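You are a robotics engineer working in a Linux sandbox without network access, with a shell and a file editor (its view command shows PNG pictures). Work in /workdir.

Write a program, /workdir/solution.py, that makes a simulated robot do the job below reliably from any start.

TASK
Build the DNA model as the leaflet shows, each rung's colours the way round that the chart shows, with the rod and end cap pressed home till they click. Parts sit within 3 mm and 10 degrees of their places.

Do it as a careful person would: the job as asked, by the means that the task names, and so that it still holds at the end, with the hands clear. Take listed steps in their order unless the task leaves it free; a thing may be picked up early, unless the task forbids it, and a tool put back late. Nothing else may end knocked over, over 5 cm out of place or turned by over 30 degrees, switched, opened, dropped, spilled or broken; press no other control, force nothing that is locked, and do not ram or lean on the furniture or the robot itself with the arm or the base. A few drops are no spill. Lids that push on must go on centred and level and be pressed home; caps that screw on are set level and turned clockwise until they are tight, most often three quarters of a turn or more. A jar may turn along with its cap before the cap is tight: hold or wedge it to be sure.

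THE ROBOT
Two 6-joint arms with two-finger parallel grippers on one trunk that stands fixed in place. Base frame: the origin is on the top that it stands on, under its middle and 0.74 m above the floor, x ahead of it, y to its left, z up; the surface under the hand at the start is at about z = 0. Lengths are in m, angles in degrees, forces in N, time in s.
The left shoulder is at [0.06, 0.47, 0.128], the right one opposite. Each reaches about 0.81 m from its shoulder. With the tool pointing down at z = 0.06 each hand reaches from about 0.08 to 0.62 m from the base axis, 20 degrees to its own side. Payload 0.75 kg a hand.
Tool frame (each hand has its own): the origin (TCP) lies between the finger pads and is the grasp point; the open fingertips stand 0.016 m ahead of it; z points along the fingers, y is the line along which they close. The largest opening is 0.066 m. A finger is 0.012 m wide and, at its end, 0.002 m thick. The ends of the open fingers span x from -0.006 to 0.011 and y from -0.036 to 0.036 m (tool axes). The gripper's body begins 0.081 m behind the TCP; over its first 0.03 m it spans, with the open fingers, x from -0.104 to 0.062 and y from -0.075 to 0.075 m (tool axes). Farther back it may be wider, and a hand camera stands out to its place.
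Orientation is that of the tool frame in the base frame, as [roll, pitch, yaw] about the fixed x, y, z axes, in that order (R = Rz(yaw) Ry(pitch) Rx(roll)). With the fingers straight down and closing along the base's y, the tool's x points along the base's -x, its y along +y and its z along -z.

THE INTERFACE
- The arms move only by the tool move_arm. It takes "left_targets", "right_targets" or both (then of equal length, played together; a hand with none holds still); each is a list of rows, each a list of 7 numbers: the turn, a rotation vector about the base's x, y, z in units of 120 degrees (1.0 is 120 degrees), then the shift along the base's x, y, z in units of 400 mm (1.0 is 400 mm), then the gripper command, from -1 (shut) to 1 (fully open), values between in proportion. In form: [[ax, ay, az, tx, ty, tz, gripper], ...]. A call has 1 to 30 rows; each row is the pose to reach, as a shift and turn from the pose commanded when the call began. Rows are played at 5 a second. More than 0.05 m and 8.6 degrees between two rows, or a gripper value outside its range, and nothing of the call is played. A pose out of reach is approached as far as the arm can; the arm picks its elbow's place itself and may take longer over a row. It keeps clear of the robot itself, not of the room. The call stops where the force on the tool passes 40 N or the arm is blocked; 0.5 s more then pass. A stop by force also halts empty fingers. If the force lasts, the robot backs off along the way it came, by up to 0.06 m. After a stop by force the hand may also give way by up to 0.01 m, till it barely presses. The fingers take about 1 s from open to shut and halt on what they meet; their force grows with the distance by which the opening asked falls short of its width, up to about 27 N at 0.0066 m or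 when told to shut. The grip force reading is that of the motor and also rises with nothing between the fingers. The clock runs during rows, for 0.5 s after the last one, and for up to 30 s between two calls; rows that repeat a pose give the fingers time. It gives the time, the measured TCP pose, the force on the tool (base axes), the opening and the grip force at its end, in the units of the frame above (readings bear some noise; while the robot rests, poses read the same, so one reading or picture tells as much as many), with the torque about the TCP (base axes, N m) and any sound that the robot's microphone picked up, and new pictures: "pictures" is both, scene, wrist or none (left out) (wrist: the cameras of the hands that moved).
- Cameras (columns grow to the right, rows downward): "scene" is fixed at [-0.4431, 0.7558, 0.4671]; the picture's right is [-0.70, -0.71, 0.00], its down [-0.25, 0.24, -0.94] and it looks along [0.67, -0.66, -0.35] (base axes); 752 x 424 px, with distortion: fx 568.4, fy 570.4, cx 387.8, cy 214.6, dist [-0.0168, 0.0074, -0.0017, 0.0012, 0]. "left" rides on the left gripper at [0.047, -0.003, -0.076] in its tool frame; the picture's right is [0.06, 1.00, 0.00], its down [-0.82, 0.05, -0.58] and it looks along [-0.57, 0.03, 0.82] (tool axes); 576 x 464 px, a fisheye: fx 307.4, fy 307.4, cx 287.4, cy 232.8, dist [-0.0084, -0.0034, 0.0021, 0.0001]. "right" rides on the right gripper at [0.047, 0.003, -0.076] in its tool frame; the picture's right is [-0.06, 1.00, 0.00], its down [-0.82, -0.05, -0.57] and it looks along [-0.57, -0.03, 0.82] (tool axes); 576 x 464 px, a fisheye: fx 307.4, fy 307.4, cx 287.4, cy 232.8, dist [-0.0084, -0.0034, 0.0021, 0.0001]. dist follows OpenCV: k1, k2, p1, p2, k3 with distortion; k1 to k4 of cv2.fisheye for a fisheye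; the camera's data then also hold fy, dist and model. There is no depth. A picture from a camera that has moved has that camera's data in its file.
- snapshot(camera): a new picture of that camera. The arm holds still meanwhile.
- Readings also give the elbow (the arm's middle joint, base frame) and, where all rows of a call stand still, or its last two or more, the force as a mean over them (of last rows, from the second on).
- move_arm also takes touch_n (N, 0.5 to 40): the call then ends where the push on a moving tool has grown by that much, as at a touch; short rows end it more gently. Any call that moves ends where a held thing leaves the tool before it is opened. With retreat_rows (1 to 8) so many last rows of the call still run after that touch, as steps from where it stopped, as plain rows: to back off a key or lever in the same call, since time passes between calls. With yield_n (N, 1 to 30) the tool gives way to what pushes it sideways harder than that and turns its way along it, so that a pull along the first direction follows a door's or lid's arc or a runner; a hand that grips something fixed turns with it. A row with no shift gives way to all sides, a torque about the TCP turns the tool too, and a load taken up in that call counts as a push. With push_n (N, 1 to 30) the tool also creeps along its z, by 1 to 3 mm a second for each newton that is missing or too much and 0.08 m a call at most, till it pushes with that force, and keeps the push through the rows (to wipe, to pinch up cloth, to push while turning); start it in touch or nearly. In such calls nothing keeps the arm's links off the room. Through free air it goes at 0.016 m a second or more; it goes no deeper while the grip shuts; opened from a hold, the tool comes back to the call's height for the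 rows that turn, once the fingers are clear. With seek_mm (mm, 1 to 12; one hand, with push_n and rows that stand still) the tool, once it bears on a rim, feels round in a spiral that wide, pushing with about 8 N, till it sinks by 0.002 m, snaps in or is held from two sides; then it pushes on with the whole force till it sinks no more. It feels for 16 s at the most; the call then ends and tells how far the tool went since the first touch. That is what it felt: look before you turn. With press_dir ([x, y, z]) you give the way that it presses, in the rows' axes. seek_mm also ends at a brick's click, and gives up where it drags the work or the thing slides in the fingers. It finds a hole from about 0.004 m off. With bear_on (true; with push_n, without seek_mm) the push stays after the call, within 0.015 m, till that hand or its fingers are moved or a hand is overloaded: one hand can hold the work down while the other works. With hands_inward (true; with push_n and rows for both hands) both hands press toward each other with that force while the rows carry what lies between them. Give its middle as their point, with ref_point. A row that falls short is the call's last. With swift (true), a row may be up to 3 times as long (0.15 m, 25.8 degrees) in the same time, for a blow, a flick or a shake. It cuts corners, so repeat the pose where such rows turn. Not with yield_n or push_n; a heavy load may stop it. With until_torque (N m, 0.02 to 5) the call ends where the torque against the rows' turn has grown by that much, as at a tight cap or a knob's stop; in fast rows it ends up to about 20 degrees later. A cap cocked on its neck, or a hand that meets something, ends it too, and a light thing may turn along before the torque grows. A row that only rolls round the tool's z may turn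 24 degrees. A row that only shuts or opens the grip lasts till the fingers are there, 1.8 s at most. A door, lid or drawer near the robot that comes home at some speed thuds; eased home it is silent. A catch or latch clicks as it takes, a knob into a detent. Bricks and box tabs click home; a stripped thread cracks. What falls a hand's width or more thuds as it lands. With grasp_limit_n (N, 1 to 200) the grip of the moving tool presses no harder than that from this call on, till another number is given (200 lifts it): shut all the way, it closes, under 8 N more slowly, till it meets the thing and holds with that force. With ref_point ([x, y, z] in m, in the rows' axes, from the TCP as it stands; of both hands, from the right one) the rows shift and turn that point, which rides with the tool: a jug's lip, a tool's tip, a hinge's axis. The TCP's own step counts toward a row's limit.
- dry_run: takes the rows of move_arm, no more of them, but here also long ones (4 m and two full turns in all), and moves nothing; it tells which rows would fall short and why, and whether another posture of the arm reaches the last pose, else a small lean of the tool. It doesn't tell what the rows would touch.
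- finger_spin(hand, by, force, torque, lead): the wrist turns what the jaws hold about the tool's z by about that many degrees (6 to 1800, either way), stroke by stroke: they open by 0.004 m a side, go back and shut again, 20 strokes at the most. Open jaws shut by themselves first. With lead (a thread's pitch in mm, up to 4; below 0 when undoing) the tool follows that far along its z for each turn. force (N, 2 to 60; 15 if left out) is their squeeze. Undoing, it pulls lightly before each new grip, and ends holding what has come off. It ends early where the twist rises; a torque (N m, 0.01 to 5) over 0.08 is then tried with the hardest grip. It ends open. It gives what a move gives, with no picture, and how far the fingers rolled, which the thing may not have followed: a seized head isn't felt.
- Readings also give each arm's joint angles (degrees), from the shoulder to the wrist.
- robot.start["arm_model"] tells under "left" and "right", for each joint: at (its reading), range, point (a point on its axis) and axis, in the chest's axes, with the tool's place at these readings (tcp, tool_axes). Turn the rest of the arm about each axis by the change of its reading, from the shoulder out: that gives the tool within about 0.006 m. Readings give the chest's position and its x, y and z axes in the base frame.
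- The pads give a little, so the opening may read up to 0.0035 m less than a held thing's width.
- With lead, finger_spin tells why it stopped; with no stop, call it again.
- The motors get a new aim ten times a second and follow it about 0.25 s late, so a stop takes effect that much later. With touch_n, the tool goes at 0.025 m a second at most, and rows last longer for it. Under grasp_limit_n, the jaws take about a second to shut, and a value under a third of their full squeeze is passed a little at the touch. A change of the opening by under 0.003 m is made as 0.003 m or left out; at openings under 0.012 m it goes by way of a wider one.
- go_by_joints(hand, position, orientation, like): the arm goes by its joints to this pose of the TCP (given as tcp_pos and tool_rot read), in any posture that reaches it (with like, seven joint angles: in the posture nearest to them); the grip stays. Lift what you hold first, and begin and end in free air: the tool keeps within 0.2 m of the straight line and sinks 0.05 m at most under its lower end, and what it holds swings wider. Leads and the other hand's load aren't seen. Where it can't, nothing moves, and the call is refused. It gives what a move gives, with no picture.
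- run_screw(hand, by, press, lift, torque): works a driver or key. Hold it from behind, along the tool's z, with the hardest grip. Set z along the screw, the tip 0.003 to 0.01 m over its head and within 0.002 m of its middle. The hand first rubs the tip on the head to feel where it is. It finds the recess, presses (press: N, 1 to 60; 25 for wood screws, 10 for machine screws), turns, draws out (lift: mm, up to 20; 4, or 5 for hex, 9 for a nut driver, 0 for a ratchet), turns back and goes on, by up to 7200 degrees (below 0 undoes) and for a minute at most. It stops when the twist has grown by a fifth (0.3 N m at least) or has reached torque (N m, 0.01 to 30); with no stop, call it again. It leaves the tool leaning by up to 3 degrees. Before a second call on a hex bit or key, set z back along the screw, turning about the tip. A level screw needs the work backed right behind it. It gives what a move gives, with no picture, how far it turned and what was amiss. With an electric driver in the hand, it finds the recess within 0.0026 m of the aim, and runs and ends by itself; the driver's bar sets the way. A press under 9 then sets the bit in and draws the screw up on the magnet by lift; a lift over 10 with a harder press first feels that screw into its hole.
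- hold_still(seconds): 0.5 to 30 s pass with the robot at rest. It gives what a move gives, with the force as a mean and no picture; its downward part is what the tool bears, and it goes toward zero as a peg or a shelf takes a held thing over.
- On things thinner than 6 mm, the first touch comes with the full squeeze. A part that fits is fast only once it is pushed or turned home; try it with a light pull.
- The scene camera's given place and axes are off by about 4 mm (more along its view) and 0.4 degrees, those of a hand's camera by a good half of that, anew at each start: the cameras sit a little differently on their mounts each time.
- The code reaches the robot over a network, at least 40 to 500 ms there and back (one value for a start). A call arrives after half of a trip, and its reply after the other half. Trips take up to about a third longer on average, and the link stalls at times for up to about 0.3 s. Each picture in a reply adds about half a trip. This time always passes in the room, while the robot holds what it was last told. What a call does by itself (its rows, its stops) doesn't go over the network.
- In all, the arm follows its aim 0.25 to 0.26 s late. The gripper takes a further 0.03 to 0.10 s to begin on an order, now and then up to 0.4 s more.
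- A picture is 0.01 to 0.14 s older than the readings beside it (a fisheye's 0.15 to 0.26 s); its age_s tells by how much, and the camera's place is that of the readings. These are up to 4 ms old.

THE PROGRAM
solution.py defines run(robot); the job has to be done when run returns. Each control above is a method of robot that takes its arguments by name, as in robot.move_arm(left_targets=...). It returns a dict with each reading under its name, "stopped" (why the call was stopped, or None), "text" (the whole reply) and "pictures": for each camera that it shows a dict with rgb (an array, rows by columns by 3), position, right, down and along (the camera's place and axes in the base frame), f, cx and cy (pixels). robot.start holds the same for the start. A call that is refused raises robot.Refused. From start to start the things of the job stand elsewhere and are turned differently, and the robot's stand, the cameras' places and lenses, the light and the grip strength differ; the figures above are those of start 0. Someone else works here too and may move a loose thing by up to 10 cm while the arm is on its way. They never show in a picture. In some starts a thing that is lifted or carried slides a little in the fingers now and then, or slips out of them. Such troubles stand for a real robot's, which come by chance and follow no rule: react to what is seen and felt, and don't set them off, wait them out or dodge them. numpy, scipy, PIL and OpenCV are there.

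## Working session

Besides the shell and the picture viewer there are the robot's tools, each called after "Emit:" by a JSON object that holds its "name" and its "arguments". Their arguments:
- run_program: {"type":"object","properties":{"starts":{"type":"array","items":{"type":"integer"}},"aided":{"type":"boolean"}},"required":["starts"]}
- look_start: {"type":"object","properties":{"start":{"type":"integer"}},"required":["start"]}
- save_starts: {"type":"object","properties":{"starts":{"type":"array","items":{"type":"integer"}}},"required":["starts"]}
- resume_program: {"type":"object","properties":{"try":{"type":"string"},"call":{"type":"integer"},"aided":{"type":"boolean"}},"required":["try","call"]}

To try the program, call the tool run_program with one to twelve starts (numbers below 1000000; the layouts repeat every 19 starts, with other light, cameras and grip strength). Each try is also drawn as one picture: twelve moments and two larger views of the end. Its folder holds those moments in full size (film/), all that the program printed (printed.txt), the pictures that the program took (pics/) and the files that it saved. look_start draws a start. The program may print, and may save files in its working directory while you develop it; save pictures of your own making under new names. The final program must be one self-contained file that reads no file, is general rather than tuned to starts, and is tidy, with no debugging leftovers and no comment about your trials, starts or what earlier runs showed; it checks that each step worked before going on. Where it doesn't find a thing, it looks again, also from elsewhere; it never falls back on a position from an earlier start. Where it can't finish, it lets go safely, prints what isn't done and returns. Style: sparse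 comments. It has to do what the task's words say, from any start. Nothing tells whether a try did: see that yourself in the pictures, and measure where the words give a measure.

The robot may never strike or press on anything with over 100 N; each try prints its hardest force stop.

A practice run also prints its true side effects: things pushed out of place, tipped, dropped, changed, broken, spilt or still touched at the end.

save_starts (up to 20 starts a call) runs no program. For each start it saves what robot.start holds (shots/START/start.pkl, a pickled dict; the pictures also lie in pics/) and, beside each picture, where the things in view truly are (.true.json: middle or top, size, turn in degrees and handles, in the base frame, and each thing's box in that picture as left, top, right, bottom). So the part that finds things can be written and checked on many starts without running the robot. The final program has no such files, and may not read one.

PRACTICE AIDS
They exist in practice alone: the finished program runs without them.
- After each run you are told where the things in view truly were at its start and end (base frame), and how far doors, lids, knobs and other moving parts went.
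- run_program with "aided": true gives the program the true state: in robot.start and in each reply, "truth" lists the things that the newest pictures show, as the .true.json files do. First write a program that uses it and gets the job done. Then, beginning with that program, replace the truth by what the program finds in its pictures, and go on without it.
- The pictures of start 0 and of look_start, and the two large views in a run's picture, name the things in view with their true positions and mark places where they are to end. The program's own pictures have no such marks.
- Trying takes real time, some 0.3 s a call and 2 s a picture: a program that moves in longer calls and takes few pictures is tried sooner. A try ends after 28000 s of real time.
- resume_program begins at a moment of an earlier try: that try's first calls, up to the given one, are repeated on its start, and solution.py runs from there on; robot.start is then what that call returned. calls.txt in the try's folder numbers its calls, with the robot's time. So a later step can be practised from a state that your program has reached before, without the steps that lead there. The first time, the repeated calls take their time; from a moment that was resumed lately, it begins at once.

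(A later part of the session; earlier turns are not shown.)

```bash
cd /workdir; cat src/h_task.py
```

```text
# ---------------------------------------------------------------- the job

# Places of the left tool for looking round: x, y, z, heading, pitch, camera up. The right one's are mirrored.
PARK = (.3, .42, .32, 0, 90, False)
SURVEY = [(.4, .42, .32, 0, 90, False), (.4, .2, .31, 0, 90, False), (.26, .16, .31, 0, 95, False),
          (.24, .42, .32, 0, 95, False), (.17, .25, .31, -20, 100, False), (.27, .07, .29, -70, 70, False),
          (.3, .04, .29, -100, 50, True), (.3, .04, .16, -100, 50, True), (.27, .06, .16, -25, 55, True),
          (.27, .06, .29, -25, 50, True)]
HOMEWARD = (.27, .12, .3, 0, 90, False)

STEPS = ([(kind, ON_FOOT[kind]) for kind in ('plate', 'rod', 'spacer')]
         + [(kind, turn(a * DEG) @ shift(z=FIRST_RUNG + k * RISE)) for k, (kind, a) in enumerate(CHART)]
         + [('cap', ON_FOOT['cap'])])

# How far a part may shift (mm) and turn (degrees) in the fingers.
IN_HAND = dict(red=(4, 1, 4, 1, 8, 4), yellow=(4, 1, 4, 1, 8, 4), spacer=(4, 1, 4, .5, 1, 1), cap=(4, 1, 4, .5, 1, 1),
               plate=(2, .2, 2, .2, 4, .2), rod=(2, 1, .5, 2, 8, 1))
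ON_ROD = np.r_[1 * MM, 1 * MM, 4 * MM, 2 * DEG, 2 * DEG, 10 * DEG]
IN_SLOT = np.r_[2 * MM, 1 * MM, 4 * MM, 4 * DEG, 6 * DEG, 1 * DEG]
# How else a part may have come to sit on the model.
AMISS = dict.fromkeys(PAIRS, [turn(s * a * DEG) for a in (12, 24, 36, 54, 72, 90) for s in (1, -1)]) | dict(
    plate=[shift(z=4 * MM) @ pose(rx(a * DEG)) @ shift(z=-4 * MM) for a in (7, -7)]
    + [shift(s * 1.5 * MM, 0, 5 * MM) @ pose(ry(-s * 8.5 * DEG) @ rx(a * DEG)) for s in (1, -1) for a in (7, -7)])
GUESSES = [np.zeros(3)] * 2 + [CIRCLE[6 * k % 16] * (1.2 + .15 * k) * MM for k in range(14)]
FINGERTIP = np.array([-2.7, 0, 16]) * MM
HOVER, STIR = 26 * MM, (1.5, 2.5, 3.5)


def station(arm, x, y, z, heading, pitch, camera_up):
    s = SIDES[arm.side]
    return hand(heading * s * DEG, pitch * DEG, (x, y * s, z), camera_up)


def mouth(kind, seat):
    """How far above its seat a part first meets the model, and how far above that it is clear of it."""
    return dict(plate=21 * MM, rod=30 * MM).get(kind, ROD_TOP) - seat[2, 3], HOVER + 18 * MM * (kind == 'rod')


class Job:
    def __init__(self, robot):
        self.robot, self.arms, self.room = robot, [Arm(robot, side) for side in SIDES], Room()
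        self.lean, self.nudge, self.searches, self.unpressed = np.zeros(3), 0, 0, False
        self.aim = self.seat = self.placed = None

    @property
    def foot(self):
        return self.room.model[0]

    def survey(self):
        """Looks over the table with both hands, calibrates them by what they see, and maps the things."""
        room, views = Room(), []
        for arm in self.arms:
            inward = .2 * (shoulder(arm.side) - arm.T[:3, 3])
            arm.glide(shift(*inward[:2], .32 - arm.T[2, 3]) @ arm.T, 30 * MM)
        for arm in self.arms:
            arm.swing(ik(arm.side, station(arm, *PARK)))
        for arm in self.arms:
            for place in SURVEY + [HOMEWARD, PARK]:
                arm.swing(ik(arm.side, station(arm, *place)))
                views += [arm.look()] if place in SURVEY else []
            find_mount(views[-len(SURVEY):][:5])
        room.things = calibrate_roughly(views)
        room.find_ground(views)
        for arm in self.arms:
            arm.wall = room.wall
        room.things = [t for t in room.things if room.table[cell(t.p)]]
        for kind in ('foot', 'holder'):
            room.locate(kind, views)
        calibrate_finely(views, room.things)
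        for view in views:
            view.prepare()
            room.update(view)
        self.room = room

    def search(self):
        """Looks over the table again with the empty hands, each time from other places."""
        room, views = self.room, []
        self.searches += 1
        aside = shift(*CIRCLE[5 * self.searches % 16] * .03 + (0, 0, .02))
        for arm in (arm for arm in self.arms if not arm.held):
            arm.width = OPEN
            for T in Space(room).usable(arm, [aside @ station(arm, *place) for place in SURVEY[:6]]):
                self.travel(arm, T)
                views.append(arm.look())
        room.locate('foot', views)
        if len(room.model) < 3:
            room.locate('holder', views)
        for view in views:
            room.update(view)
        print('  SEARCH', sorted((t.kind, *t.p[:2].round(2).tolist()) for t in room.of(*LOOSE))) #dbg

    def park(self, arm):
        place = station(arm, *PARK)
        if arm.held:
            places = [pose(rz(a) @ arm.T[:3, :3], place[:3, 3]) for a in np.arange(0, 360, 15) * DEG]
            places.sort(key=lambda T: span(ik(arm.side, T), arm.q))
            place = (Space(self.room, [arm.held]).usable(arm, places) + [place])[0]
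        if norm((arm.T - place)[:3, 3]) > .03:
            self.follow(arm, place)

    def travel(self, arm, goal):
        for other in self.arms:
            if other is not arm:
                self.park(other)
        self.follow(arm, goal)

    def follow(self, arm, goal):
        way = Space(self.room, [arm.held]).route(arm, goal)
        if span(arm.q, way[0]) > 1 * MM:
            arm.glide(fk(arm.side, way[0]), 25 * MM)
        for q in way[1:]:
            arm.swing(q)
        if span(way[-1], ik(arm.side, goal)) > 1 * MM:
            arm.glide(goal, 25 * MM)

    def examine(self, part):
        """Looks at a fallen part from several sides to find how it rests."""
        def twins():
            return [t for t in self.room.of(part.kind) if t is not part and norm(t.middle - part.middle) < 25 * MM]

        space, views = Space(self.room), []
        poses = [hand(heading * DEG, pitch * DEG, part.middle) @ shift(z=-back * MM)
                 for pitch, back in ((112, 75), (50, 75), (90, 140)) for heading in (0, 180, 90, 270)]
        arm = max(self.arms, key=lambda arm: len(space.usable(arm, poses)))
        arm.width = OPEN
        for T in space.usable(arm, poses)[:4]:
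            with suppress(Trouble):
                self.travel(arm, T)
                views.append(arm.look())
                self.room.update(views[-1])
                show(views[-1], part, 0, 0, part.T) #dbg
            part = next((t for t in [part] + twins() if t in self.room.things and t.fallen), None)
            if not part:
                return
        self.room.things, part.fallen = [t for t in self.room.things if t not in twins()], False
        if not settle(views, part, self.room.things):
            self.room.things.remove(part)

    def inspect(self, arm, part, grip):
        """Looks at a part from close by. Tells whether it lies as the plan assumed."""
        room, assumed = self.room, part.T
        arm.width = OPEN
        self.travel(arm, part.T @ grip.T @ BACK)
        view, known = arm.look(), set(room.things)
        room.update(view)
        if any(not thing.fallen for thing in known ^ set(room.things)):
            if len(room.things) < len(known):
                self.search()
            return False
        if not room.confirm(view, part):
            raise Trouble('it is not where it was')
        if part.kind == 'spacer' and tilt(part.T) < 50 * DEG and not find_teeth(view, part, room.things):
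            raise Trouble('its teeth do not show')
        far, turned = apart(assumed, part.T)
        return far < 15 * MM and turned < 8 * DEG and arm.reaches(part.T @ grip.T)

    @staticmethod
    def close_on(arm, part, grip):
        tool = part.T @ grip.T
        arm.width, arm.pinch = grip.gape, grip
        for _ in range(3):
            free = arm.creep(tool, tool[:3, 2], (16, 9, 4, 0))
            if not free or apart(arm.T, tool)[0] < 2.5 * MM:
                break
        if free:
            arm.grip(0)
        print('   opening', arm.opening, (untwist(inv(grip.T) @ inv(part.T) @ arm.T) / np.r_[[MM] * 3, [DEG] * 3]).round(1)) #dbg
        if not grip.fits(arm.opening):
            arm.let_go()
            arm.glide(tool @ BACK)
            raise Trouble('the grip missed')
        x, _, z, _, pivot, _ = untwist(inv(arm.T) @ tool)
        part.T = arm.T @ twist((x, 0, z, 0, pivot, 0)) @ inv(grip.T)
        arm.take(part)

    def pick(self, arm, part, grip):
        self.close_on(arm, part, grip)
        if part in self.room.stored:
            self.room.stored.remove(part)
            arm.glide(raised(arm.T, 45 * MM), 5 * MM)

    def lay(self, arm, place):
        part, tool = arm.held, place @ inv(arm.hold)
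        self.travel(arm, raised(tool, 30 * MM))
        arm.creep(tool, DOWN, (14, 6, 0))
        arm.let_go()
        part.T, part.laid = on_table(part.T @ shift(*MIDDLE)), place[:3, 2]
        part.fallen = tilt(place) > 1 * DEG or arm.pinch in TURNING.get(part.kind, ())
        arm.glide(arm.T @ BACK)

    def tool_at(self, arm, seat, height):
        """The tool's pose with its part at some height over the seat, following the rod's lean."""
        return shift(*self.lean * (seat[2, 3] + height) / ROD_TOP) @ raised(self.foot.T @ seat, height) @ inv(arm.hold)

    def see_model(self, view):
        put(self.room.model, on_table(self.foot.T))
        return self.room.refit(view, self.room.model, STANDING, .3)

    def take_aim(self, arm, over):
        """Looks from behind and beside a pose over the model, and finds the foot or the rod's top. Gives the view."""
        room, back, aside = self.room, -unit(over[:3, 0] * (1, 1, 0)), over[:3, 1]
        if aside @ (self.foot.p - over[:3, 3]) < -.02:
            aside = -aside
        poses = [shift(*b * back + a * aside) @ over for b in (.04, .018) for a in (.028, -.028)]
        cargo = [arm.held] if arm.held else []
        for T in Space(room, cargo).usable(arm, poses)[:2]:
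            self.travel(arm, T)
            view = arm.look()
            lean = find_top(view, self.foot.p + (0, 0, ROD_TOP), cargo) if len(room.model) > 2 else None
            self.lean = np.zeros(3) if lean is None else lean
            if lean is not None or self.see_model(view):
                return view
        raise Trouble('the model is not where it was')

    def see_hold(self, arm, view):
        """Finds the part in the fingers. Tells whether it is still held well enough to be fitted."""
        part = arm.held
        frame = pose(part.T[:3, :3] @ rz(np.arctan2(*arm.pinch.T[1::-1, 1]) - np.pi / 2), move(arm.T, PINCH))
        spread = np.repeat((MM, DEG), 3) * IN_HAND[part.kind]
        seen = self.room.refit(view, [part], spread, reaches=(12, 8, 5, 3, 2), frame=frame)
        arm.take(part)
        slid = untwist(inv(arm.hold @ arm.pinch.T @ shift(*PINCH)) @ shift(*PINCH))
        print('   HOLD', part.kind, seen, (slid / np.r_[[MM] * 3, [DEG] * 3]).round(1)) #dbg
        return part.kind not in LOOSE or seen and norm(slid[:3]) < 5.5 * MM and abs(slid[4]) < 8 * DEG

    @staticmethod
    def sink(arm, target, slack, radii):
        """Lowers a part to a pose, stirring it in ever wider circles if it catches. Tells whether it got there."""
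        arm.glide(target, 2.5 * MM, free=False)
        for radius in radii:
            if (arm.T - target)[2, 3] > slack:
                print('   stir', radius, ((arm.T - target)[:3, 3] / MM).round(1)) #dbg
                arm.play([ik(arm.side, shift(*p) @ target) for p in CIRCLE * radius * MM], free=False)
        print('   SINK', arm.held.kind, ((arm.T - target)[:3, 3] / MM).round(1)) #dbg
        return (arm.T - target)[2, 3] < slack

    def enter(self, arm, seat):
        """Sets a part on its opening, and lifts it off again to try anew, till it sinks in."""
        kind = arm.held.kind
        (top, hover), depths = mouth(kind, seat), [9 * MM] if kind in LOOSE else [6 * MM, 11 * MM]
        for guess in GUESSES:
            firm = self.see_hold(arm, self.take_aim(arm, self.tool_at(arm, seat, top + hover)))
            rim = shift(*guess + self.nudge) @ self.tool_at(arm, seat, top)
            reached = kind not in LOOSE or arm.reaches(raised(rim, 12 * MM), self.tool_at(arm, seat, 0))
            if not reached:
                print('   BEYOND REACH') #dbg
                arm.shunned.append(ik(arm.side, self.aim[1]))
            if not (firm and reached):
                arm.pinch = copy(arm.pinch)
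                return False
            stages = [z for z in (hover / MM - 3, 30, 21) if z < hover / MM - 2 and arm.reaches(raised(rim, z * MM))]
            free = arm.creep(rim, DOWN, stages + [12, 7, 3.5])
            sunk = (self.sink(arm, raised(rim, -depth), depth / 2, () if kind in LOOSE else STIR) for depth in depths)
            if free and all(sunk) or arm.clicked:
                return True
            early = (arm.T - rim)[2, 3]
            if kind not in LOOSE and early > 3 * MM:
                print('   EARLY', early) #dbg
                arm.hold = arm.hold @ shift(z=-early)
            arm.glide(raised(arm.T, hover + 5 * MM), 8 * MM)
        raise Trouble('it does not go in')

    def lower(self, arm, seat):
        """Brings a part down to its seat, and presses it home if it is one that clicks."""
        kind, height = arm.held.kind, (arm.held.T - self.foot.T @ seat)[2, 3]
        for left in np.linspace(height, 8 * MM, int(height / .07) + 2)[1:] if height > 14 * MM else ():
            if arm.glide(self.tool_at(arm, seat, left), 6 * MM)[2] < -12 * MM:
                return
        self.sink(arm, self.tool_at(arm, seat, -2 * MM), 4 * MM, STIR if kind == 'plate' else ())
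        if kind in CLICKING and not arm.clicked:
            arm.press(PINCH, 24, (10 if kind == 'rod' else 3) * MM)

    def release(self, arm, seat):
        self.placed = arm, arm.held, seat
        with suppress(Trouble):
            self.lower(arm, seat)
        arm.let_go()
        arm.glide(arm.T @ BACK)

    def see_seat(self, view, part, due):
        """Finds a part that has been let go on the model. Tells whether it is there."""
        others, trials = [t for t in self.room.things if t is not part], []
        for way in [UPRIGHT] + AMISS.get(part.kind, []):
            part.T = due @ way
            share = fit([view], [part], others, IN_SLOT if part.kind == 'plate' else ON_ROD)[0]
            trials.append((view.mismatch(others + [part], due[:3, 3], .06), part.T))
            show(view, part, share, 0, due) #dbg
            if share > .6 and part.kind in PAIRS:
                break
        mismatch, part.T = min(trials, key=lambda trial: trial[0])
        print('   THERE', part.kind, round(mismatch, 3), round(view.mismatch(others, due[:3, 3], .06), 3)) #dbg
        return mismatch < view.mismatch(others, due[:3, 3], .06)

    def change_grip(self, part, seat):
        """Chooses a grip with which a part on the model can be turned into its seat. Tells whether there is one."""
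        space = Space(self.room, [part] + self.room.model[2:3])
        way = join(*(space.options(self.arms, part.kind, T, FITTING[part.kind], 10 * MM) for T in (part.T, self.foot.T @ seat)))
        if way:
            _, arm, arm.pinch, _, place = way
            self.placed = arm, part, pose(rz(yaw(inv(self.foot.T) @ place)), seat[:3, 3])
        print('   REGRIP', way and (way[0] / DEG, arm.side, arm.pinch.name)) #dbg
        return way is not None

    def look_on(self, arm, part, due):
        """Looks at a part that was let go; at the plate from a side, as one of its ends may have stayed up."""
        sides = [due @ hand(heading * DEG, pitch * DEG, (0, 0, 17 * MM), pitch < 60) @ shift(z=-75 * MM)
                 for pitch in (70, 45, 85) for heading in (90, 70, 110, 270, 250, 290) if part.kind == 'plate']
        stand = (Space(self.room).usable(arm, sides) if sides else []) + [due @ arm.pinch.T @ BACK]
        if sides or apart(arm.T, stand[0])[0] > .03:
            self.travel(arm, stand[0])
        return arm.look()

    def verify(self, arm, part, seat):
        """Accepts the part that was let go on the model if it is in its seat, and else takes it again."""
        room, view = self.room, self.look_on(arm, part, self.foot.T @ seat)
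        if not self.see_model(view):
            raise Trouble('the model is not where it was')
        due = self.foot.T @ seat
        if not self.see_seat(view, part, due) and not (part.kind in CLICKING and arm.clicked):
            self.placed = None
            room.things.remove(part)
            raise Trouble('it is not on the model')
        if part.kind == 'spacer':
            find_teeth(view, part, room.things)
        off = untwist(inv(due) @ part.T)
        print('   CHECK', part.kind, (off / np.r_[[MM] * 3, [DEG] * 3]).round(1), arm.clicked) #dbg
        down = abs(off[2]) < 2.4 * MM and np.abs(off[4:]).max() < 15 * DEG
        sits = part.kind in CLICKING or down and np.abs(off[4:]).max() < 8 * DEG
        exact = sits and (part.kind not in PAIRS or abs(off[5]) < 5 * DEG)
        reached = arm.reaches(part.T @ arm.pinch.T, part.T @ arm.pinch.T @ BACK)
        if not exact and not reached and self.change_grip(part, seat):
            return
        if exact or sits and not reached:
            part.T, self.placed = due, None
            self.unpressed = part.kind in CLICKING and not arm.clicked
            room.model.append(part)
            return
        if not reached:
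            raise Trouble('it sits askew and out of reach')
        if part.kind == 'plate':
            self.travel(arm, part.T @ arm.pinch.T @ BACK)
            self.close_on(arm, part, arm.pinch)
            self.placed, self.nudge = None, self.nudge + due[:3, 0] * off[4] * 8 * MM
            return arm.glide(raised(arm.T, HOVER), 5 * MM)
        arm.glide(part.T @ arm.pinch.T @ BACK)
        self.close_on(arm, part, arm.pinch)
        if not down:
            with suppress(Trouble):
                arm.glide(raised(arm.T, 3 * MM))
                arm.glide(self.tool_at(arm, seat, 7 * MM))
        self.release(arm, seat)

    def push_home(self, part):
        """Presses on a part's top with the shut fingers till it clicks."""
        space, top = Space(self.room), move(part.T, (0, 0, part.shape[-1][1][2]))
        ways = [(arm, hand(heading * DEG, pitch * DEG, top) @ shift(*-FINGERTIP))
                for arm in self.arms for heading in range(0, 360, 15) for pitch in (85, 70, 55)]
        arm, T = max(ways, key=lambda way: space.ease(way[0], raised(way[1], 5 * MM), 0, HOVER) - way[1][2, 2] * 5 * DEG)
        arm.width, arm.clicked = 0, False
        for _ in range(3):
            if part.kind == 'rod':
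                self.take_aim(arm, raised(T, HOVER))
            else:
                self.travel(arm, raised(T, HOVER))
            arm.creep(shift(*self.lean) @ T, DOWN, (HOVER / MM - 3, 13, 8, 4, 1))
            arm.press(FINGERTIP, 33, 9 * MM)
            arm.glide(raised(arm.T, HOVER + 5 * MM), 8 * MM)
            if arm.clicked:
                self.unpressed = False
                return
        raise Trouble('it does not click')

    def advance(self, kind, seat):
        """Makes the next move towards a step."""
        if not self.room.things:
            self.survey()
        if not self.room.model:
            raise Trouble('the foot is not in sight')
        if self.unpressed:
            return self.push_home(self.room.model[-1])
        if self.placed:
            return self.verify(*self.placed)
        for part in self.room.of(*LOOSE):
            if part.fallen and part in self.room.things and not any(arm.held for arm in self.arms):
                self.examine(part)
        part, arm, grip, part.T, place, last = plan(self.room, self.arms, kind, self.foot.T @ seat, sum(mouth(kind, seat)))
        print('  move', kind, arm.side, grip.name, part.p.round(3), place[:3, 3].round(3), last) #dbg
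        if not arm.held:
            self.aim = arm, part.T @ grip.T
            if not self.inspect(arm, part, grip):
                return
            self.pick(arm, part, grip)
        self.aim = arm, place @ grip.T
        if not last:
            return self.lay(arm, place)
        self.seat, arm.clicked = pose(rz(yaw(inv(self.foot.T) @ place)), seat[:3, 3]), False
        if self.enter(arm, self.seat):
            self.release(arm, self.seat)

    def recover(self):
        """After a failed move: shuns its posture, feels what the hands still hold, and looks round."""
        if self.aim:
            arm, T = self.aim
            arm.shunned.append(ik(arm.side, T))
        self.aim, stored, reply = None, self.room.stored, self.robot.hold_still(seconds=1)
        for arm in self.arms:
            arm.note(reply)
            if arm.held and not arm.pinch.fits(arm.opening):
                print('  LOST', arm.held.kind, arm.held.p.round(3), arm.opening) #dbg
                part, arm.held = arm.held, None
                if self.seat is not None and norm(part.p[:2] - (self.foot.T @ self.seat)[:2, 3]) < 15 * MM:
                    self.placed, part.T = (arm, part, self.seat), self.foot.T @ self.seat
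                elif part.kind in IN_HOLDER and norm((part.T - stored[0].T @ IN_HOLDER[part.kind])[:2, 3]) < 30 * MM:
                    part.T = stored[0].T @ IN_HOLDER[part.kind]
                    stored.append(part)
                else:
                    self.room.things.remove(part)
        if self.room.things:
            self.search()
        for part in self.room.about():
            part.fallen |= part.askew

    def step(self, kind, seat):
        count, trouble, self.seat, self.nudge = max(len(self.room.model), 1), None, None, 0
        for _ in range(24):
            try:
                if trouble:
                    self.recover()
                trouble = None
                self.advance(kind, seat)
            except FAILURES as error:
                trouble = error
                print('  TROUBLE', kind, error) #dbg
                note_trouble(kind, error) #dbg
            if len(self.room.model) > count and not self.unpressed:
                for arm in self.arms:
                    arm.shunned = []
                return
        raise trouble or Trouble('it does not stay in place')

    def withdraw(self):
        """Lays down what the hands still hold, and takes them clear."""
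        for arm in self.arms:
            with suppress(*FAILURES):
                if arm.held and not self.placed:
                    way = set_down(self.room, Space(self.room, [arm.held]), arm.held, in_hand(arm))
                    if way:
                        self.lay(arm, way[-1])
            with suppress(*FAILURES):
                if arm.held:
                    height = move(arm.held.T, points_of(arm.held.kind))[:, 2].min()
                    arm.creep(raised(arm.T, -height), DOWN, np.arange(height / MM, 0, -5))
            with suppress(*FAILURES):
                if arm.held:
                    arm.let_go()
                    arm.glide(arm.T @ BACK)
        for arm in self.arms:
            with suppress(*FAILURES):
                self.park(arm)

    def build(self):
        if not self.room.things: self.survey() #dbg
        for k, (kind, seat) in enumerate(STEPS):
            if k < len(self.room.model) - 1: continue #dbg
            checkpoint(self) #dbg
            try:
                self.step(kind, seat)
            except FAILURES as error:
                left = [f'{kind} rung' if kind in PAIRS else kind for kind, _ in STEPS[k:]]
                print(f'Stopped at the {left[0]}: {error}. Not fitted: {", ".join(left)}.')
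                break
        self.withdraw()
        checkpoint(self) #dbg


def run(robot):
    Job(robot).build()
```

```bash
cd /workdir; cat src/c_vision.py src/e_room.py
```

```text
# ---------------------------------------------------------------- pictures

# Corners of one finger's hull, y from its inner face.
FINGER = np.array([(s * x, y, z) for s in (1, -1) for x, y, z in (
    (5.3, 0, 16), (5.3, 2, 16), (23, 20, -34), (29, 1, -52), (31, 20, -56), (24, 2, -90), (24, 20, -90))]) * MM
FINGER[:, 0] += 2.6 * MM

# How far a fit may shift and turn a thing from where it is expected, in its own axes.
UNSURE = np.r_[10 * MM, 10 * MM, .3 * MM, .1 * DEG, .1 * DEG, 10 * DEG]
STANDING = np.r_[10 * MM, 10 * MM, 1 * MM, .1 * DEG, .1 * DEG, 10 * DEG]
ANY_WAY = np.r_[4 * MM, 4 * MM, 2 * MM, 8 * DEG, 8 * DEG, 10 * DEG]
HALF_TURN = np.arange(-90, 90, 2) * DEG


def picture_pose(picture):
    u, _, v = np.linalg.svd(np.array([picture['right'], picture['down'], picture['along']]).T)
    return pose(u @ v, picture['position'])


class View:
    """A hand camera's picture with its place."""

    def __init__(self, picture, geometry, opening):
        self.geometry, self.opening = geometry, opening
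        self.q = ik(geometry.side, picture_pose(picture) @ inv(geometry.nominal))
        self.play = np.zeros(6)
        self.focal = np.array([picture['f'], picture['fy']])
        self.centre, self.lens = np.array([picture['cx'], picture['cy']]), np.array(picture['dist'])
        self.rgb = picture['rgb'].astype(np.float32)
        self.linear = (self.rgb / 255) ** 2.2
        self.prepare()

    def prepare(self):
        self.T = self.geometry.camera(self.q) @ twist(self.play)
        self.free = self.open_area()
        self.table = self.table_colour()
        self.masks = self.colour_masks()

    @property
    def eye(self):
        return self.T[:3, 3]

    def stretch(self, t):
        return np.polyval(np.r_[self.lens[3::-1], 1], t * t)

    def pixel(self, Q):
        r = np.maximum(norm(Q[..., :2]), 1e-12)
        t = np.arctan2(r, Q[..., 2])
        return self.centre + self.focal * Q[..., :2] * (t * self.stretch(t) / r)[..., None]

    def project(self, P):
        return self.pixel(move(inv(self.T), P))

    def ray(self, uv):
        x = (np.asarray(uv, float) - self.centre) / self.focal
        t = r = np.maximum(norm(x), 1e-9)
        for _ in range(3):
            t = r / self.stretch(t)
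        return np.concatenate([x * (np.sin(t) / r)[..., None], np.cos(t)[..., None]], -1) @ self.T[:3, :3].T

    def on_level(self, uv, z):
        d = self.ray(uv)
        return self.eye + d * ((z - self.eye[2]) / np.minimum(d[..., 2], -1e-3))[..., None]

    @staticmethod
    def sample(image, uv):
        grid = np.asarray(uv, np.float32).reshape(-1, uv.shape[-2], 2)
        return cv2.remap(image, grid, None, cv2.INTER_LINEAR).reshape(uv.shape[:-1] + image.shape[2:])

    def shows(self, P):
        return self.sample(self.free, self.project(P)) > .99

    def hides(self, things, P):
        return (cast(things, self.eye, unit(P - self.eye))[0] < norm(P - self.eye)).any()

    def open_area(self):
        """The part of the picture that the fingers leave free."""
        rows, cols = np.indices(self.rgb.shape[:2])
        fingers = np.zeros(rows.shape, np.uint8)
        f = np.linspace(0, 1, 12)[:, None, None, None]
        for s in (1, -1):
            Q = move(inv(self.geometry.mount()), (FINGER + (0, self.opening / 2, 0)) * (1, s, 1))
            uv = self.pixel(Q[:, None] * f + Q * (1 - f)).reshape(-1, 2)
            cv2.fillConvexPoly(fingers, cv2.convexHull(np.round(uv).astype(np.int32)), 1)
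        free = (fingers == 0) & (np.hypot(cols - self.centre[0], rows - self.centre[1]) < 328) & (rows < 440)
        return cv2.erode(free.astype(np.float32), np.ones((7, 7)), borderValue=0)

    def table_colour(self):
        uv = np.mgrid[4:self.rgb.shape[1]:8, 4:self.rgb.shape[0]:8].reshape(2, -1).T
        uv = uv[self.free[uv[:, 1], uv[:, 0]] > 0]
        P, colours = self.on_level(uv, 0), self.rgb[uv[:, 1], uv[:, 0]]
        inside = (np.abs(P[:, 0] - .24) < .19) & (np.abs(P[:, 1]) < .55)
        colours = colours[inside] if inside.sum() > 60 else colours
        return np.median(colours[colours[:, 1] >= np.percentile(colours[:, 1], 40)], 0)

    def colour_masks(self):
        soft = cv2.GaussianBlur(self.rgb, (0, 0), .8) / (self.table * np.float32([.97, 1, 1.12]))
        h, s, v = cv2.split(cv2.cvtColor(soft, cv2.COLOR_RGB2HSV))
        found = dict(red=(s > .28) & ((h < 12) | (h > 340)), green=(s > .2) & (h > 105) & (h < 160),
                     blue=(s > .28) & (h > 213) & (h < 245), yellow=(s > .42) & (h > 39) & (h < 60),
                     foot=(s > .14) & (h > 185) & (h < 213) & (v < .85), dark=(v < .58) & (s < .22),
                     orange=(s > .36) & (h > 13) & (h < 28), wood=(s > .3) & (h > 26) & (h < 38),
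                     bare=(s > .08) & (s < .26) & (h > 36) & (h < 62) & (v > .55))
        return {name: mask.astype(np.uint8) * (self.free > 0) for name, mask in found.items()}

    def share(self, colour, P):
        """How many of the points in sight have a colour; None where most are out of sight."""
        seen = self.shows(P)
        return self.sample(self.masks[colour], self.project(P))[seen].mean() if seen.mean() > .6 else None

    def blobs(self, colour, z, least, most):
        """Whole patches of a colour within a range of areas (square mm): outline at height z and middle pixel."""
        inner = cv2.erode(self.free, np.ones((3, 3)))
        for contour in cv2.findContours(self.masks[colour], cv2.RETR_EXTERNAL, cv2.CHAIN_APPROX_NONE)[0]:
            uv, moments = contour[:, 0], cv2.moments(cv2.convexHull(contour))
            if moments['m00'] > 25 and inner[uv[:, 1], uv[:, 0]].mean() > .9:
                rim = self.on_level(uv, z)[:, :2].astype(np.float32)
                if least < cv2.contourArea(cv2.convexHull(rim)) / MM ** 2 < most:
                    yield rim, np.array([moments['m10'], moments['m01']]) / moments['m00']

    def spot(self, missing=()):
        """Loose parts on the table, roughly placed, each with points of it and their pixels."""
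        found = []
        for kind, other in PAIRS.items():
            ends = [[uv for _, uv in self.blobs(c, 9 * MM, 230, 1300)] for c in (kind, other)]
            for pair in (np.array([u, v]) for u in ends[0] for v in ends[1]):
                A, B = self.on_level(pair, 9 * MM)
                T = pose(rz(np.arctan2(*(A - B)[1::-1])), (A + B) / 2 * (1, 1, 0))
                if 46 * MM < norm(A - B) < 66 * MM and (kind in missing or self.has_beads(T, norm(A - B) / (56 * MM))):
                    found.append((Thing(kind, T), np.array([(28, 0, 9), (-28, 0, 9)]) * MM, pair))
        for kind, colour, z, least, most in (('spacer', 'dark', 8, 500, 1250), ('cap', 'orange', 11, 330, 1150)):
            strict, grounds = (.75, ('bare', 'foot')) if kind in missing else (1, ('bare',))
            for rim, uv in self.blobs(colour, z * MM, least * strict, most):
                p, (width, length) = self.on_level(uv, z * MM), np.sort(cv2.minAreaRect(rim)[1])
                solid = cv2.contourArea(rim) > .85 * cv2.contourArea(cv2.convexHull(rim))
                alone = sum(self.share(ground, p + CIRCLE * (length / 2 + 6 * MM)) or 0 for ground in grounds) > .5
                if solid and alone and width > strict * max(20 * MM, length / 1.8):
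                    found.append((Thing(kind, shift(*p[:2])), np.array([(0, 0, z * MM)]), uv[None]))
        return [f for f in found if -.1 < f[0].p[0] < .62 and abs(f[0].p[1]) < .65]

    def has_beads(self, T, scale):
        """Tells a real rung from a printed one or a chance pair by its hole and dark beads."""
        beads = (move(T, np.array([s * 47.5 * scale, s * 15.5 * scale, 16]) * MM + 3 * MM * CIRCLE) for s in (1, -1))
        shares = [share for share in (self.share('dark', bead) for bead in beads) if share is not None]
        return min(shares, default=0) > .25 and (self.share('dark', move(T, (0, 0, .014) + .004 * CIRCLE)) or 0) > .1

    def lacks(self, thing):
        """Whether a loose part's place is in plain sight and the part is not there."""
        return any((self.share('bare', P) or 0) > .6 for _, P in thing.marks())

    def bears_out(self, thing):
        """Whether a loose part's colours show where they should."""
        shares = [self.share(tint, P) for tint, P in thing.marks()]
        return min((share for share in shares if share is not None), default=0) > .3

    def mismatch(self, scene, centre, radius):
        """How unlike the picture a scene looks round a point."""
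        across = np.mgrid[-1:1:60j, -1:1:60j, :1].reshape(3, -1).T
        P = centre + radius * across[norm(across) < 1] @ self.T[:3, :3].T
        P = P[self.shows(P)]
        if not len(P):
            return 1
        seen = self.sample(self.rgb, self.project(P)) / self.table
        d = np.log((seen + .1) / (cast(scene, self.eye, unit(P - self.eye))[1] + .1))
        light = d.mean(1)
        return np.minimum(norm(d - light[:, None]) + .5 * np.abs(light), .5).mean()

    def edges(self, thing, scene, reach):
        """Matches a thing's outline: its points, their normals and pixels in the picture, weights, number sought."""
        P, ways = outline(thing.shape, move(inv(thing.T), self.eye))
        W = move(thing.T, P)
        uv = self.project(W)
        t = unit(self.project(move(thing.T, P + 1e-4 * ways)) - uv)
        n = t[:, ::-1] * (1, -1)
        rays = self.ray(uv + np.array([0, 1.2, -1.2, 2.8, -2.8])[:, None, None] * n).reshape(-1, 3)
        depth, colour = cast(scene, self.eye, rays)
        colour = colour.reshape(5, -1, 3)
        step = (colour[1] - colour[2]) * self.table
        size = norm(step)
        good = (depth[:len(P)] > norm(W - self.eye) - 1.2 * MM) & (size > .07 * norm(self.table)) & self.shows(W)
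        good &= norm(colour[1] - colour[3]) + norm(colour[2] - colour[4]) < .05
        P, uv, t, n, step, size = (a[good] for a in (P, uv, t, n, step, size))
        if not len(P):
            return P, n, uv, size, 0

        def profile(image, s):
            across = uv[:, None] + n[:, None] * s[..., None]
            return sum(self.sample(image, across + k * t[:, None]) for k in (-1, 0, 1)) / 3

        s = np.arange(-reach - 1.5, reach + 1.6, .5)
        values = profile(self.rgb, s)
        slope, s = values[:, 4:] - values[:, :-4], s[2:-2]
        g = np.einsum('nsc,nc->ns', slope, unit(step))
        g *= np.clip(g / (norm(slope) + 1e-6), 0, 1) ** 2
        peaks = (g[:, 1:-1] >= g[:, :-2]) & (g[:, 1:-1] >= g[:, 2:])
        score = np.minimum(g[:, 1:-1], .6 * size[:, None]) * (1 - .5 * (s[1:-1] / reach) ** 2) * peaks
        best = score.argmax(1) + 1
        a, b, c = (g[np.arange(len(P)), best + k] for k in (-1, 0, 1))
        offset = s[best] + np.clip(.25 * (a - c) / np.minimum(a - 2 * b + c, -1e-6), -.5, .5)
        # Blur acts on light, not on pixel values: the edge lies where the light is halfway.
        light = profile(self.linear, offset[:, None] + np.linspace(-2.5, 2.5, 11))
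        light -= light[:, :2].mean(1, keepdims=True)
        span = light[:, -2:].mean(1)
        risen = np.einsum('nsc,nc->n', light[:, 1:-1], span) / 9 / (norm(span) ** 2 + 1e-9)
        offset += np.clip((.5 - risen) * 4.5, -1, 1)
        found = uv + n * offset[:, None]
        good = (score.max(1) > 0) & (b > np.maximum(.15 * size, 3)) & (self.sample(self.free, found) > .5)
        return P[good], n[good], found[good], np.clip(b / 25, .3, 1)[good], len(P)

    def misfit(self, T, P, n, found):
        """Pixel errors of points on a thing at T, and their slopes for a small motion in the camera's frame."""
        Q = move(inv(self.T) @ T, P)
        uv = self.pixel(Q)
        g = ((self.pixel(Q + 1e-6 * np.eye(3)[:, None]) - uv) * n).sum(-1).T / 1e-6
        return ((uv - found) * n).sum(1), np.c_[g, np.cross(Q, g)]


def carry_over(T):
    """Turns a small motion in a thing's frame into one in the frame that T is given in."""
    R = T[:3, :3]
    return np.block([[R, np.cross(T[:3, 3], R.T).T], [np.zeros((3, 3)), R]])


def put(group, T):
    """Moves things as one body so that the first comes to T."""
    motion = T @ np.linalg.inv(group[0].T)
    for thing in group:
        thing.T = motion @ thing.T


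def fit(views, group, scene, spread, reaches=(10, 7, 4, 2.5, 2), frame=None):
    """Moves things as one body onto their outlines. Gives the share of edges that match, and their number."""
    lead, scene = group[0], [t for t in scene if t not in group] + group
    start = frame = lead.T if frame is None else frame
    within = inv(frame) @ lead.T
    prior = np.diag((spread * np.r_[[1] * 5, .001 if lead.kind in ROUND else 1]) ** -2)
    for reach in reaches:
        links = [(v, t, *v.edges(t, scene, reach)) for v in views for t in group if t is lead or t.kind not in SWAYING]
        for _ in range(4):
            H, b, matched = prior.copy(), prior @ untwist(inv(start) @ frame), 0
            for view, thing, P, n, found, weight, _ in links:
                r, J = view.misfit(thing.T, P, n, found)
                J = J @ carry_over(inv(view.T) @ frame)
                weight = weight / (1 + (r / (.2 * reach + .3)) ** 2)
                H, b = H + J.T @ (J * weight[:, None]), b + J.T @ (weight * r)
                matched += int((np.abs(r) < 1.2).sum())
            frame = frame @ twist(-np.linalg.solve(H, b))
            put(group, frame @ within)
    return matched / max(sum(link[-1] for link in links), 1), matched


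def match_face(view, T, scene, marks):
    """How well marks on the upper face of a spacer at T match the picture, for each of the turns in HALF_TURN."""
    P = np.dstack([*np.mgrid[-13:13.1:.4, -13:13.1:.4], np.full((66, 66), 16)]) * MM
    ring, P = np.abs(norm(P[..., :2]) - 9.7 * MM) < 3.1 * MM, move(T, P)
    rays = unit(P - view.eye).reshape(-1, 3)
    ring &= cast(scene, view.eye, rays)[0].reshape(ring.shape) > norm(P - view.eye)

    def detail(image):
        soft = [cv2.GaussianBlur(image * ring, (0, 0), s) / (cv2.GaussianBlur(ring * 1., (0, 0), s) + 1e-9) for s in (1, 6)]
        return unit((soft[0] - soft[1])[ring])

    seen = detail(np.log(view.sample(view.rgb, view.project(P)).mean(2) + 5.))
    model, scores = Thing('spacer', T), []
    model.shape = model.shape[1:] + marks
    for a in HALF_TURN:
        model.T = T @ turn(a + TEETH_TURN)
        scores.append(seen @ detail(cast([model], view.eye, rays)[1][:, 1].reshape(ring.shape)))
    return np.array(scores)


def find_teeth(view, spacer, scene):
    """Turns the spacer to where its two teeth show. Tells whether they show clearly."""
    scores = match_face(view, spacer.T, [t for t in scene if t is not spacer], TEETH)
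    k = scores.argmax()
    clear = scores[k] > np.roll(scores, -k)[12:-11].max() + .12
    print('   teeth', round(HALF_TURN[k] / DEG), round(scores[k], 2), round(np.roll(scores, -k)[12:-11].max(), 2)) #dbg
    if clear:
        spacer.T = spacer.T @ turn(HALF_TURN[k])
    return clear


def settle(views, part, scene):
    """Finds how a fallen part rests, by comparing each way with the pictures. Tells whether it was seen."""
    others, rung = [t for t in scene if t is not part], part.kind in PAIRS
    rests = [UPRIGHT, OVERTURNED] + (ON_EDGE if rung else [turn(a * DEG) @ LYING for a in range(0, 360, 15)])
    trials = [Thing(part.kind, on_table(part.T @ shift(*MIDDLE)) @ rest) for rest in rests]
    costs, shares, grooved = np.array([-.004 * trial.T[:3, 2] @ part.laid for trial in trials]), np.zeros(len(rests)), 0
    spread, reaches = ANY_WAY if rung else UNSURE, (14, 9, 5, 3, 2)
    for view in views:
        for k, trial in enumerate(trials):
            shares[k] += fit([view], [trial], others, spread, reaches, shift(*trial.middle))[0]
            costs[k] += view.mismatch(others + [trial], part.middle, .06 if rung else .025)
        if part.kind == 'spacer':
            groove, teeth = (match_face(view, trials[0].T, others, marks).max() for marks in (GROOVE, TEETH))
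            grooved += groove - teeth
    k = int(grooved > 0) if grooved and costs.argmin() < 2 else costs.argmin()
    best = trials[k]
    print('   settle', part.kind, k, round(tilt(best.T) / DEG), best.middle.round(4), round(shares[k] / max(len(views), 1), 2), round(grooved, 2), ((costs - costs.min()) * 1000).round().astype(int)) #dbg
    fit(views, [best], others, spread, reaches, shift(*best.middle))
    flat = pose(rz(yaw(best.T) if rung else yaw(part.T)), best.middle * (1, 1, 0)) @ rests[k]
    print('      joint', best.middle.round(4), round(tilt(best.T) / DEG)) #dbg
    part.T = best.T if k == 0 and (tilt(best.T) > 5 * DEG or best.p[2] > 5 * MM) else flat
    return shares[k] > .35 * len(views)


def find_top(view, top, scene):
    """How far the rod's upper end is from a point, by contrast of any kind along its outline; None if unseen."""
    Z, a = np.array([0, 0, 1]), np.arctan2(*(view.eye - top)[1::-1])
    ring, drop = CIRCLE @ rz(a).T, np.linspace(4, 44, 12)[:, None] * MM * Z
    flanks = [rz(a + s * np.arccos(5 * MM / norm((view.eye - top)[:2])))[:, 0] * 5 * MM - drop for s in (1, -1)]
    P = top + np.vstack([2.95 * MM * ring, 5 * MM * ring[4:13] - 2.2 * MM * Z, *flanks])
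    ways = np.vstack([np.cross(ring, Z), np.cross(ring[4:13], Z), [Z] * 24])
    weight = view.shows(P) * (cast(scene, view.eye, unit(P - view.eye))[0] > norm(P - view.eye))
    weight = weight * np.repeat((1, 1.5, .7), (16, 9, 24))
    t = unit(view.project(P + 1e-4 * ways) - view.project(P))
    offsets = np.mgrid[-7:7.1:.25, -7:7.1:.25, :1].reshape(3, -1).T * MM
    uv, soft = view.project(P + offsets[:, None]), cv2.GaussianBlur(view.rgb, (0, 0), .6)
    across, along = (norm(view.sample(soft, uv + d) - view.sample(soft, uv - d)) for d in (t[:, ::-1] * (1, -1), t))
    edge = np.maximum(across - along, 0)
    score = edge / (edge + .07 * norm(view.table)) @ weight / max(weight.sum(), 25)
    score = cv2.GaussianBlur(score.reshape(57, 57), (0, 0), 1).ravel()
    best = offsets[score.argmax()]
    rival = score[norm(offsets - best) > 2 * MM].max()
    print('   top', (best / MM)[:2], round(score.max(), 2), round(rival, 2), (weight > 0).sum()) #dbg
    return best if score.max() > max(.25, 1.25 * rival) else None


# ---------------------------------------------------------------- the map of the table

CELL, CORNER, CELLS = 4 * MM, np.array([-.3, -.8]), (300, 400)
GRID = np.dstack([*(np.indices(CELLS) * CELL + CORNER[:, None, None]), np.zeros(CELLS)])


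def cell(P):
    index = np.clip(np.rint((P[..., :2] - CORNER) / CELL).astype(int), 0, np.array(CELLS) - 1)
    return index[..., 0], index[..., 1]


def disc(radius):
    return cv2.getStructuringElement(cv2.MORPH_ELLIPSE, (2 * round(radius / CELL) + 1,) * 2)


def mosaic(views, colour, z):
    """Seen from above: how often each cell shows a colour at height z."""
    total, weight = np.zeros(CELLS), np.zeros(CELLS)
    for view in views:
        P = GRID + (0, 0, z)
        uv = view.project(P)
        w = unit(view.eye - P)[..., 2] ** 8
        total += w * view.sample(view.masks[colour], uv)
        weight += w * view.sample(view.free, uv)
    return total / (weight + 1e-9)


def find_wall(views):
    """The y of the wall on the right, which meets the table in a dark crease."""
    P, creases = np.mgrid[.15:.46:.012, -.76:-.52:CELL, :1].transpose(1, 2, 3, 0)[:, :, 0], 0
    for view in views:
        light = np.log(view.sample(view.rgb, view.project(P)).sum(2) + 1)
        dip = np.clip(ndimage.gaussian_filter1d(light, 1.5, order=2), -.01, .01)
        creases += (dip * ndimage.minimum_filter1d(view.shows(P), 9)).sum(0)
    return P[0, creases.argmax() if creases.max() > .2 else 0, 1] + CELL


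def relief(things):
    heights, tops = np.zeros(CELLS, np.float32), []
    for thing in things:
        for form, size, _ in thing.shape:
            if form == 'box':
                P = size.reshape(2, 3)[np.array(list(np.ndindex(2, 2, 2))), range(3)]
            elif form == 'ball':
                P = size[:3] + size[3] * (CIRCLE - DOWN) @ thing.T[:3, :3]
            else:
                P = np.vstack([size[0] * CIRCLE + (0, 0, z) for z in size[1:]])
            tops.append(move(thing.T, P))
    for P in sorted(tops, key=lambda P: P[:, 2].max()):
        cv2.fillConvexPoly(heights, cv2.convexHull(np.array(cell(P), np.int32).T[:, ::-1].copy()), float(P[:, 2].max()))
    return heights


def robot_relief():
    """The arms' bases, and the mast that leans back from the origin."""
    x, y = GRID[..., 0], GRID[..., 1]
    bases, mast = np.hypot(x - .06, np.abs(y) - .47), np.hypot(x, y)
    parts = ((bases < .11, .02), (bases < .068, .085), (bases < .046, .17), (mast < .053, .045), (mast < .046, .07),
             (mast < .035, .105), ((np.abs(y) < .022) & (x < .02), .1 + 3 * (.02 - x)))
    return np.max([where * height for where, height in parts], 0).astype(np.float32)


def keep_turn(group, before):
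    """Takes back a small turn on the spot of a model with rungs, as that comes from their play and not from the foot."""
    far, turned = apart(before, group[0].T)
    if any(t.kind in PAIRS for t in group[1:]) and far < 8 * MM and turned < 12 * DEG:
        put(group, pose(before[:3, :3], group[0].p))


class Room:
    """What is known of the table and the things on it."""

    def __init__(self):
        self.things, self.model, self.stored, self.wall = [], [], [], -1
        self.table, self.fixed = np.ones(CELLS, bool), np.zeros(CELLS, np.float32)

    def of(self, *kinds):
        return [t for t in self.things if t.kind in kinds and t not in self.model]

    def about(self):
        """The loose parts that lie about."""
        return [t for t in self.of(*LOOSE) if t.middle[2] < 35 * MM]

    def find_ground(self, views):
        """Finds the bare table, and from it the boards that lean behind it and the wall."""
        x, y = GRID[..., 0], GRID[..., 1]
        bare = cv2.morphologyEx(np.uint8(mosaic(views, 'bare', 0) > .5), cv2.MORPH_OPEN, disc(8 * MM))
        bare[(x < .38) & (cv2.dilate(relief(self.things), disc(12 * MM)) > 0)] = 1
        bare = cv2.morphologyEx(bare, cv2.MORPH_CLOSE, disc(40 * MM))
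        labels = ndimage.label(bare)[0]
        self.table = ndimage.binary_fill_holes(labels == np.bincount(labels[labels > 0]).argmax())
        edge = ndimage.minimum_filter1d(np.where(~self.table & (x > .38), x, 1).min(0), 7)
        self.fixed = np.clip(1.4 * (x - edge + CELL), 0, .27).astype(np.float32)
        self.wall = find_wall(view for view in views if view.eye[1] < -.1)
        self.fixed[y < self.wall - CELL] = 1
        print('wall', self.wall) #dbg
        self.fixed = np.maximum(self.fixed, robot_relief())

    def heights(self, margin, skip=()):
        return cv2.dilate(np.maximum(self.fixed, relief(t for t in self.things if t not in skip)), disc(margin))

    def locate(self, kind, views):
        """Finds the foot or the holder by its colour, and carries along what stands in it."""
        colour, z, half, group = dict(foot=('foot', 8 * MM, (75 * MM, 55 * MM), self.model),
                                      holder=('wood', 18 * MM, (73 * MM, 28 * MM), self.stored))[kind]
        own, bare = np.float32(mosaic(views, colour, z) * self.table), np.float32(mosaic(views, 'bare', z))
        offsets, best = np.mgrid[-28:29, -28:29].transpose(1, 2, 0) * CELL, (0, None)
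        for a in np.arange(0, 180, 3) * DEG:
            beyond = (np.abs(offsets @ rz(a)[:2, :2]) - half).max(-1)
            inside, around = np.float32(beyond < 0), np.float32((beyond >= 0) & (beyond < 12 * MM))
            score = (cv2.filter2D(own, -1, inside - around) + cv2.filter2D(bare, -1, .3 * around - inside)) / inside.sum()
            if score.max() > best[0]:
                best = score.max(), pose(rz(a), GRID[np.unravel_index(score.argmax(), CELLS)])
        print('locate', kind, round(float(best[0]), 2)) #dbg
        if best[0] < .3:
            return
        known = bool(group)
        if not known:
            group += [Thing(kind, best[1])] + [Thing(k, best[1] @ T) for k, T in IN_HOLDER.items() if kind == 'holder']
            self.things += group
        rim = move(best[1], CIRCLE * (*half, 0))
        near = sorted(views, key=lambda v: norm(v.eye - best[1][:3, 3]) - v.shows(rim).mean())[:6]
        before, trials, slot = group[0].T, [], move(dict(foot=ON_FOOT, holder=IN_HOLDER)[kind]['plate'], MIDDLE)
        for T in (best[1], best[1] @ turn(np.pi)):
            put(group, T)
            share, count = fit(near, group, self.things, UNSURE, (8, 5, 3, 2))
            unlike = sum(view.mismatch(self.things, move(T, slot * (s, s, 1)), .025) for view in near for s in (1, -1))
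            trials.append((share + np.log(count + 1) - unlike - .05 * known * apart(before, T)[1], share, group[0].T))
        print('  ways', np.round([t[:2] for t in trials], 2).tolist()) #dbg
        _, share, T = max(trials, key=lambda trial: trial[0])
        put(group, on_table(T if share > .4 else before))
        keep_turn(group, before)

    def refit(self, view, group, spread, least=.4, **how):
        """Fits things that are known roughly; leaves them as they were if the picture does not bear them out."""
        before = group[0].T
        share, count = fit([view], group, self.things, spread, **how)
        show(view, group[0], share, count, before) #dbg
        keep_turn(group, before)
        if share < least or count < 8:
            put(group, before)
        return share >= least and count >= 8

    def confirm(self, view, part):
        """Finds a part from close by. A loose one that is not there is forgotten."""
        if part in self.stored:
            return self.refit(view, self.stored, UNSURE, .18)
        if tilt(part.T) > 50 * DEG:
            seen = not view.lacks(part)
        else:
            seen = self.refit(view, [part], UNSURE, .2) and view.bears_out(part)
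        if tilt(part.T) > 1: show(view, part, 0, 0, part.T) #dbg
        print('   MARKS', part.kind, [view.share(*m) for m in part.marks()]) #dbg
        if not seen:
            self.things.remove(part)
        return part in self.things

    def update(self, view):
        """Forgets loose parts that have gone, and notes those that are new or have moved."""
        gone = [t for t in self.about() if norm(t.p - view.eye) < .45 and view.lacks(t)]
        self.things = [t for t in self.things if t not in gone]
        missing = [kind for kind in LOOSE if sum(t.kind == kind and not t.fallen for t in self.things) < LOOSE[kind]]
        for thing, _, _ in view.spot(missing):
            same = [t for t in self.about() if t.kind == thing.kind and norm(t.middle - thing.middle) < 22 * MM]
            others = [t for t in self.things if t not in same and t.kind != 'foot']
            screens = others if thing.kind in ROUND else self.model[1:] + self.stored
            near = self.table[cell(thing.p)] and norm(thing.p - view.eye) <= .48
            if not near or view.hides(screens, move(thing.T, SPAN / 3)):
                continue
            if any(t.askew and not t.fallen or alike(thing, t, 5 * MM, 5 * DEG) for t in same):
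                continue
            thing.fallen = same[0].fallen if same else thing.kind in missing
            if thing.fallen:
                real = not any(map(thing.overlaps, others))
            else:
                share, count = fit([view], [thing], others + self.model[:1], UNSURE, (6, 3, 2))
                real = share > .6 and count > 20
            if real: print('   new' if not same else '   moved', thing.kind, thing.p.round(3), thing.fallen) #dbg
            if real and same:
                same[0].move_to(thing.T)
            elif real:
                self.things.append(thing)
```

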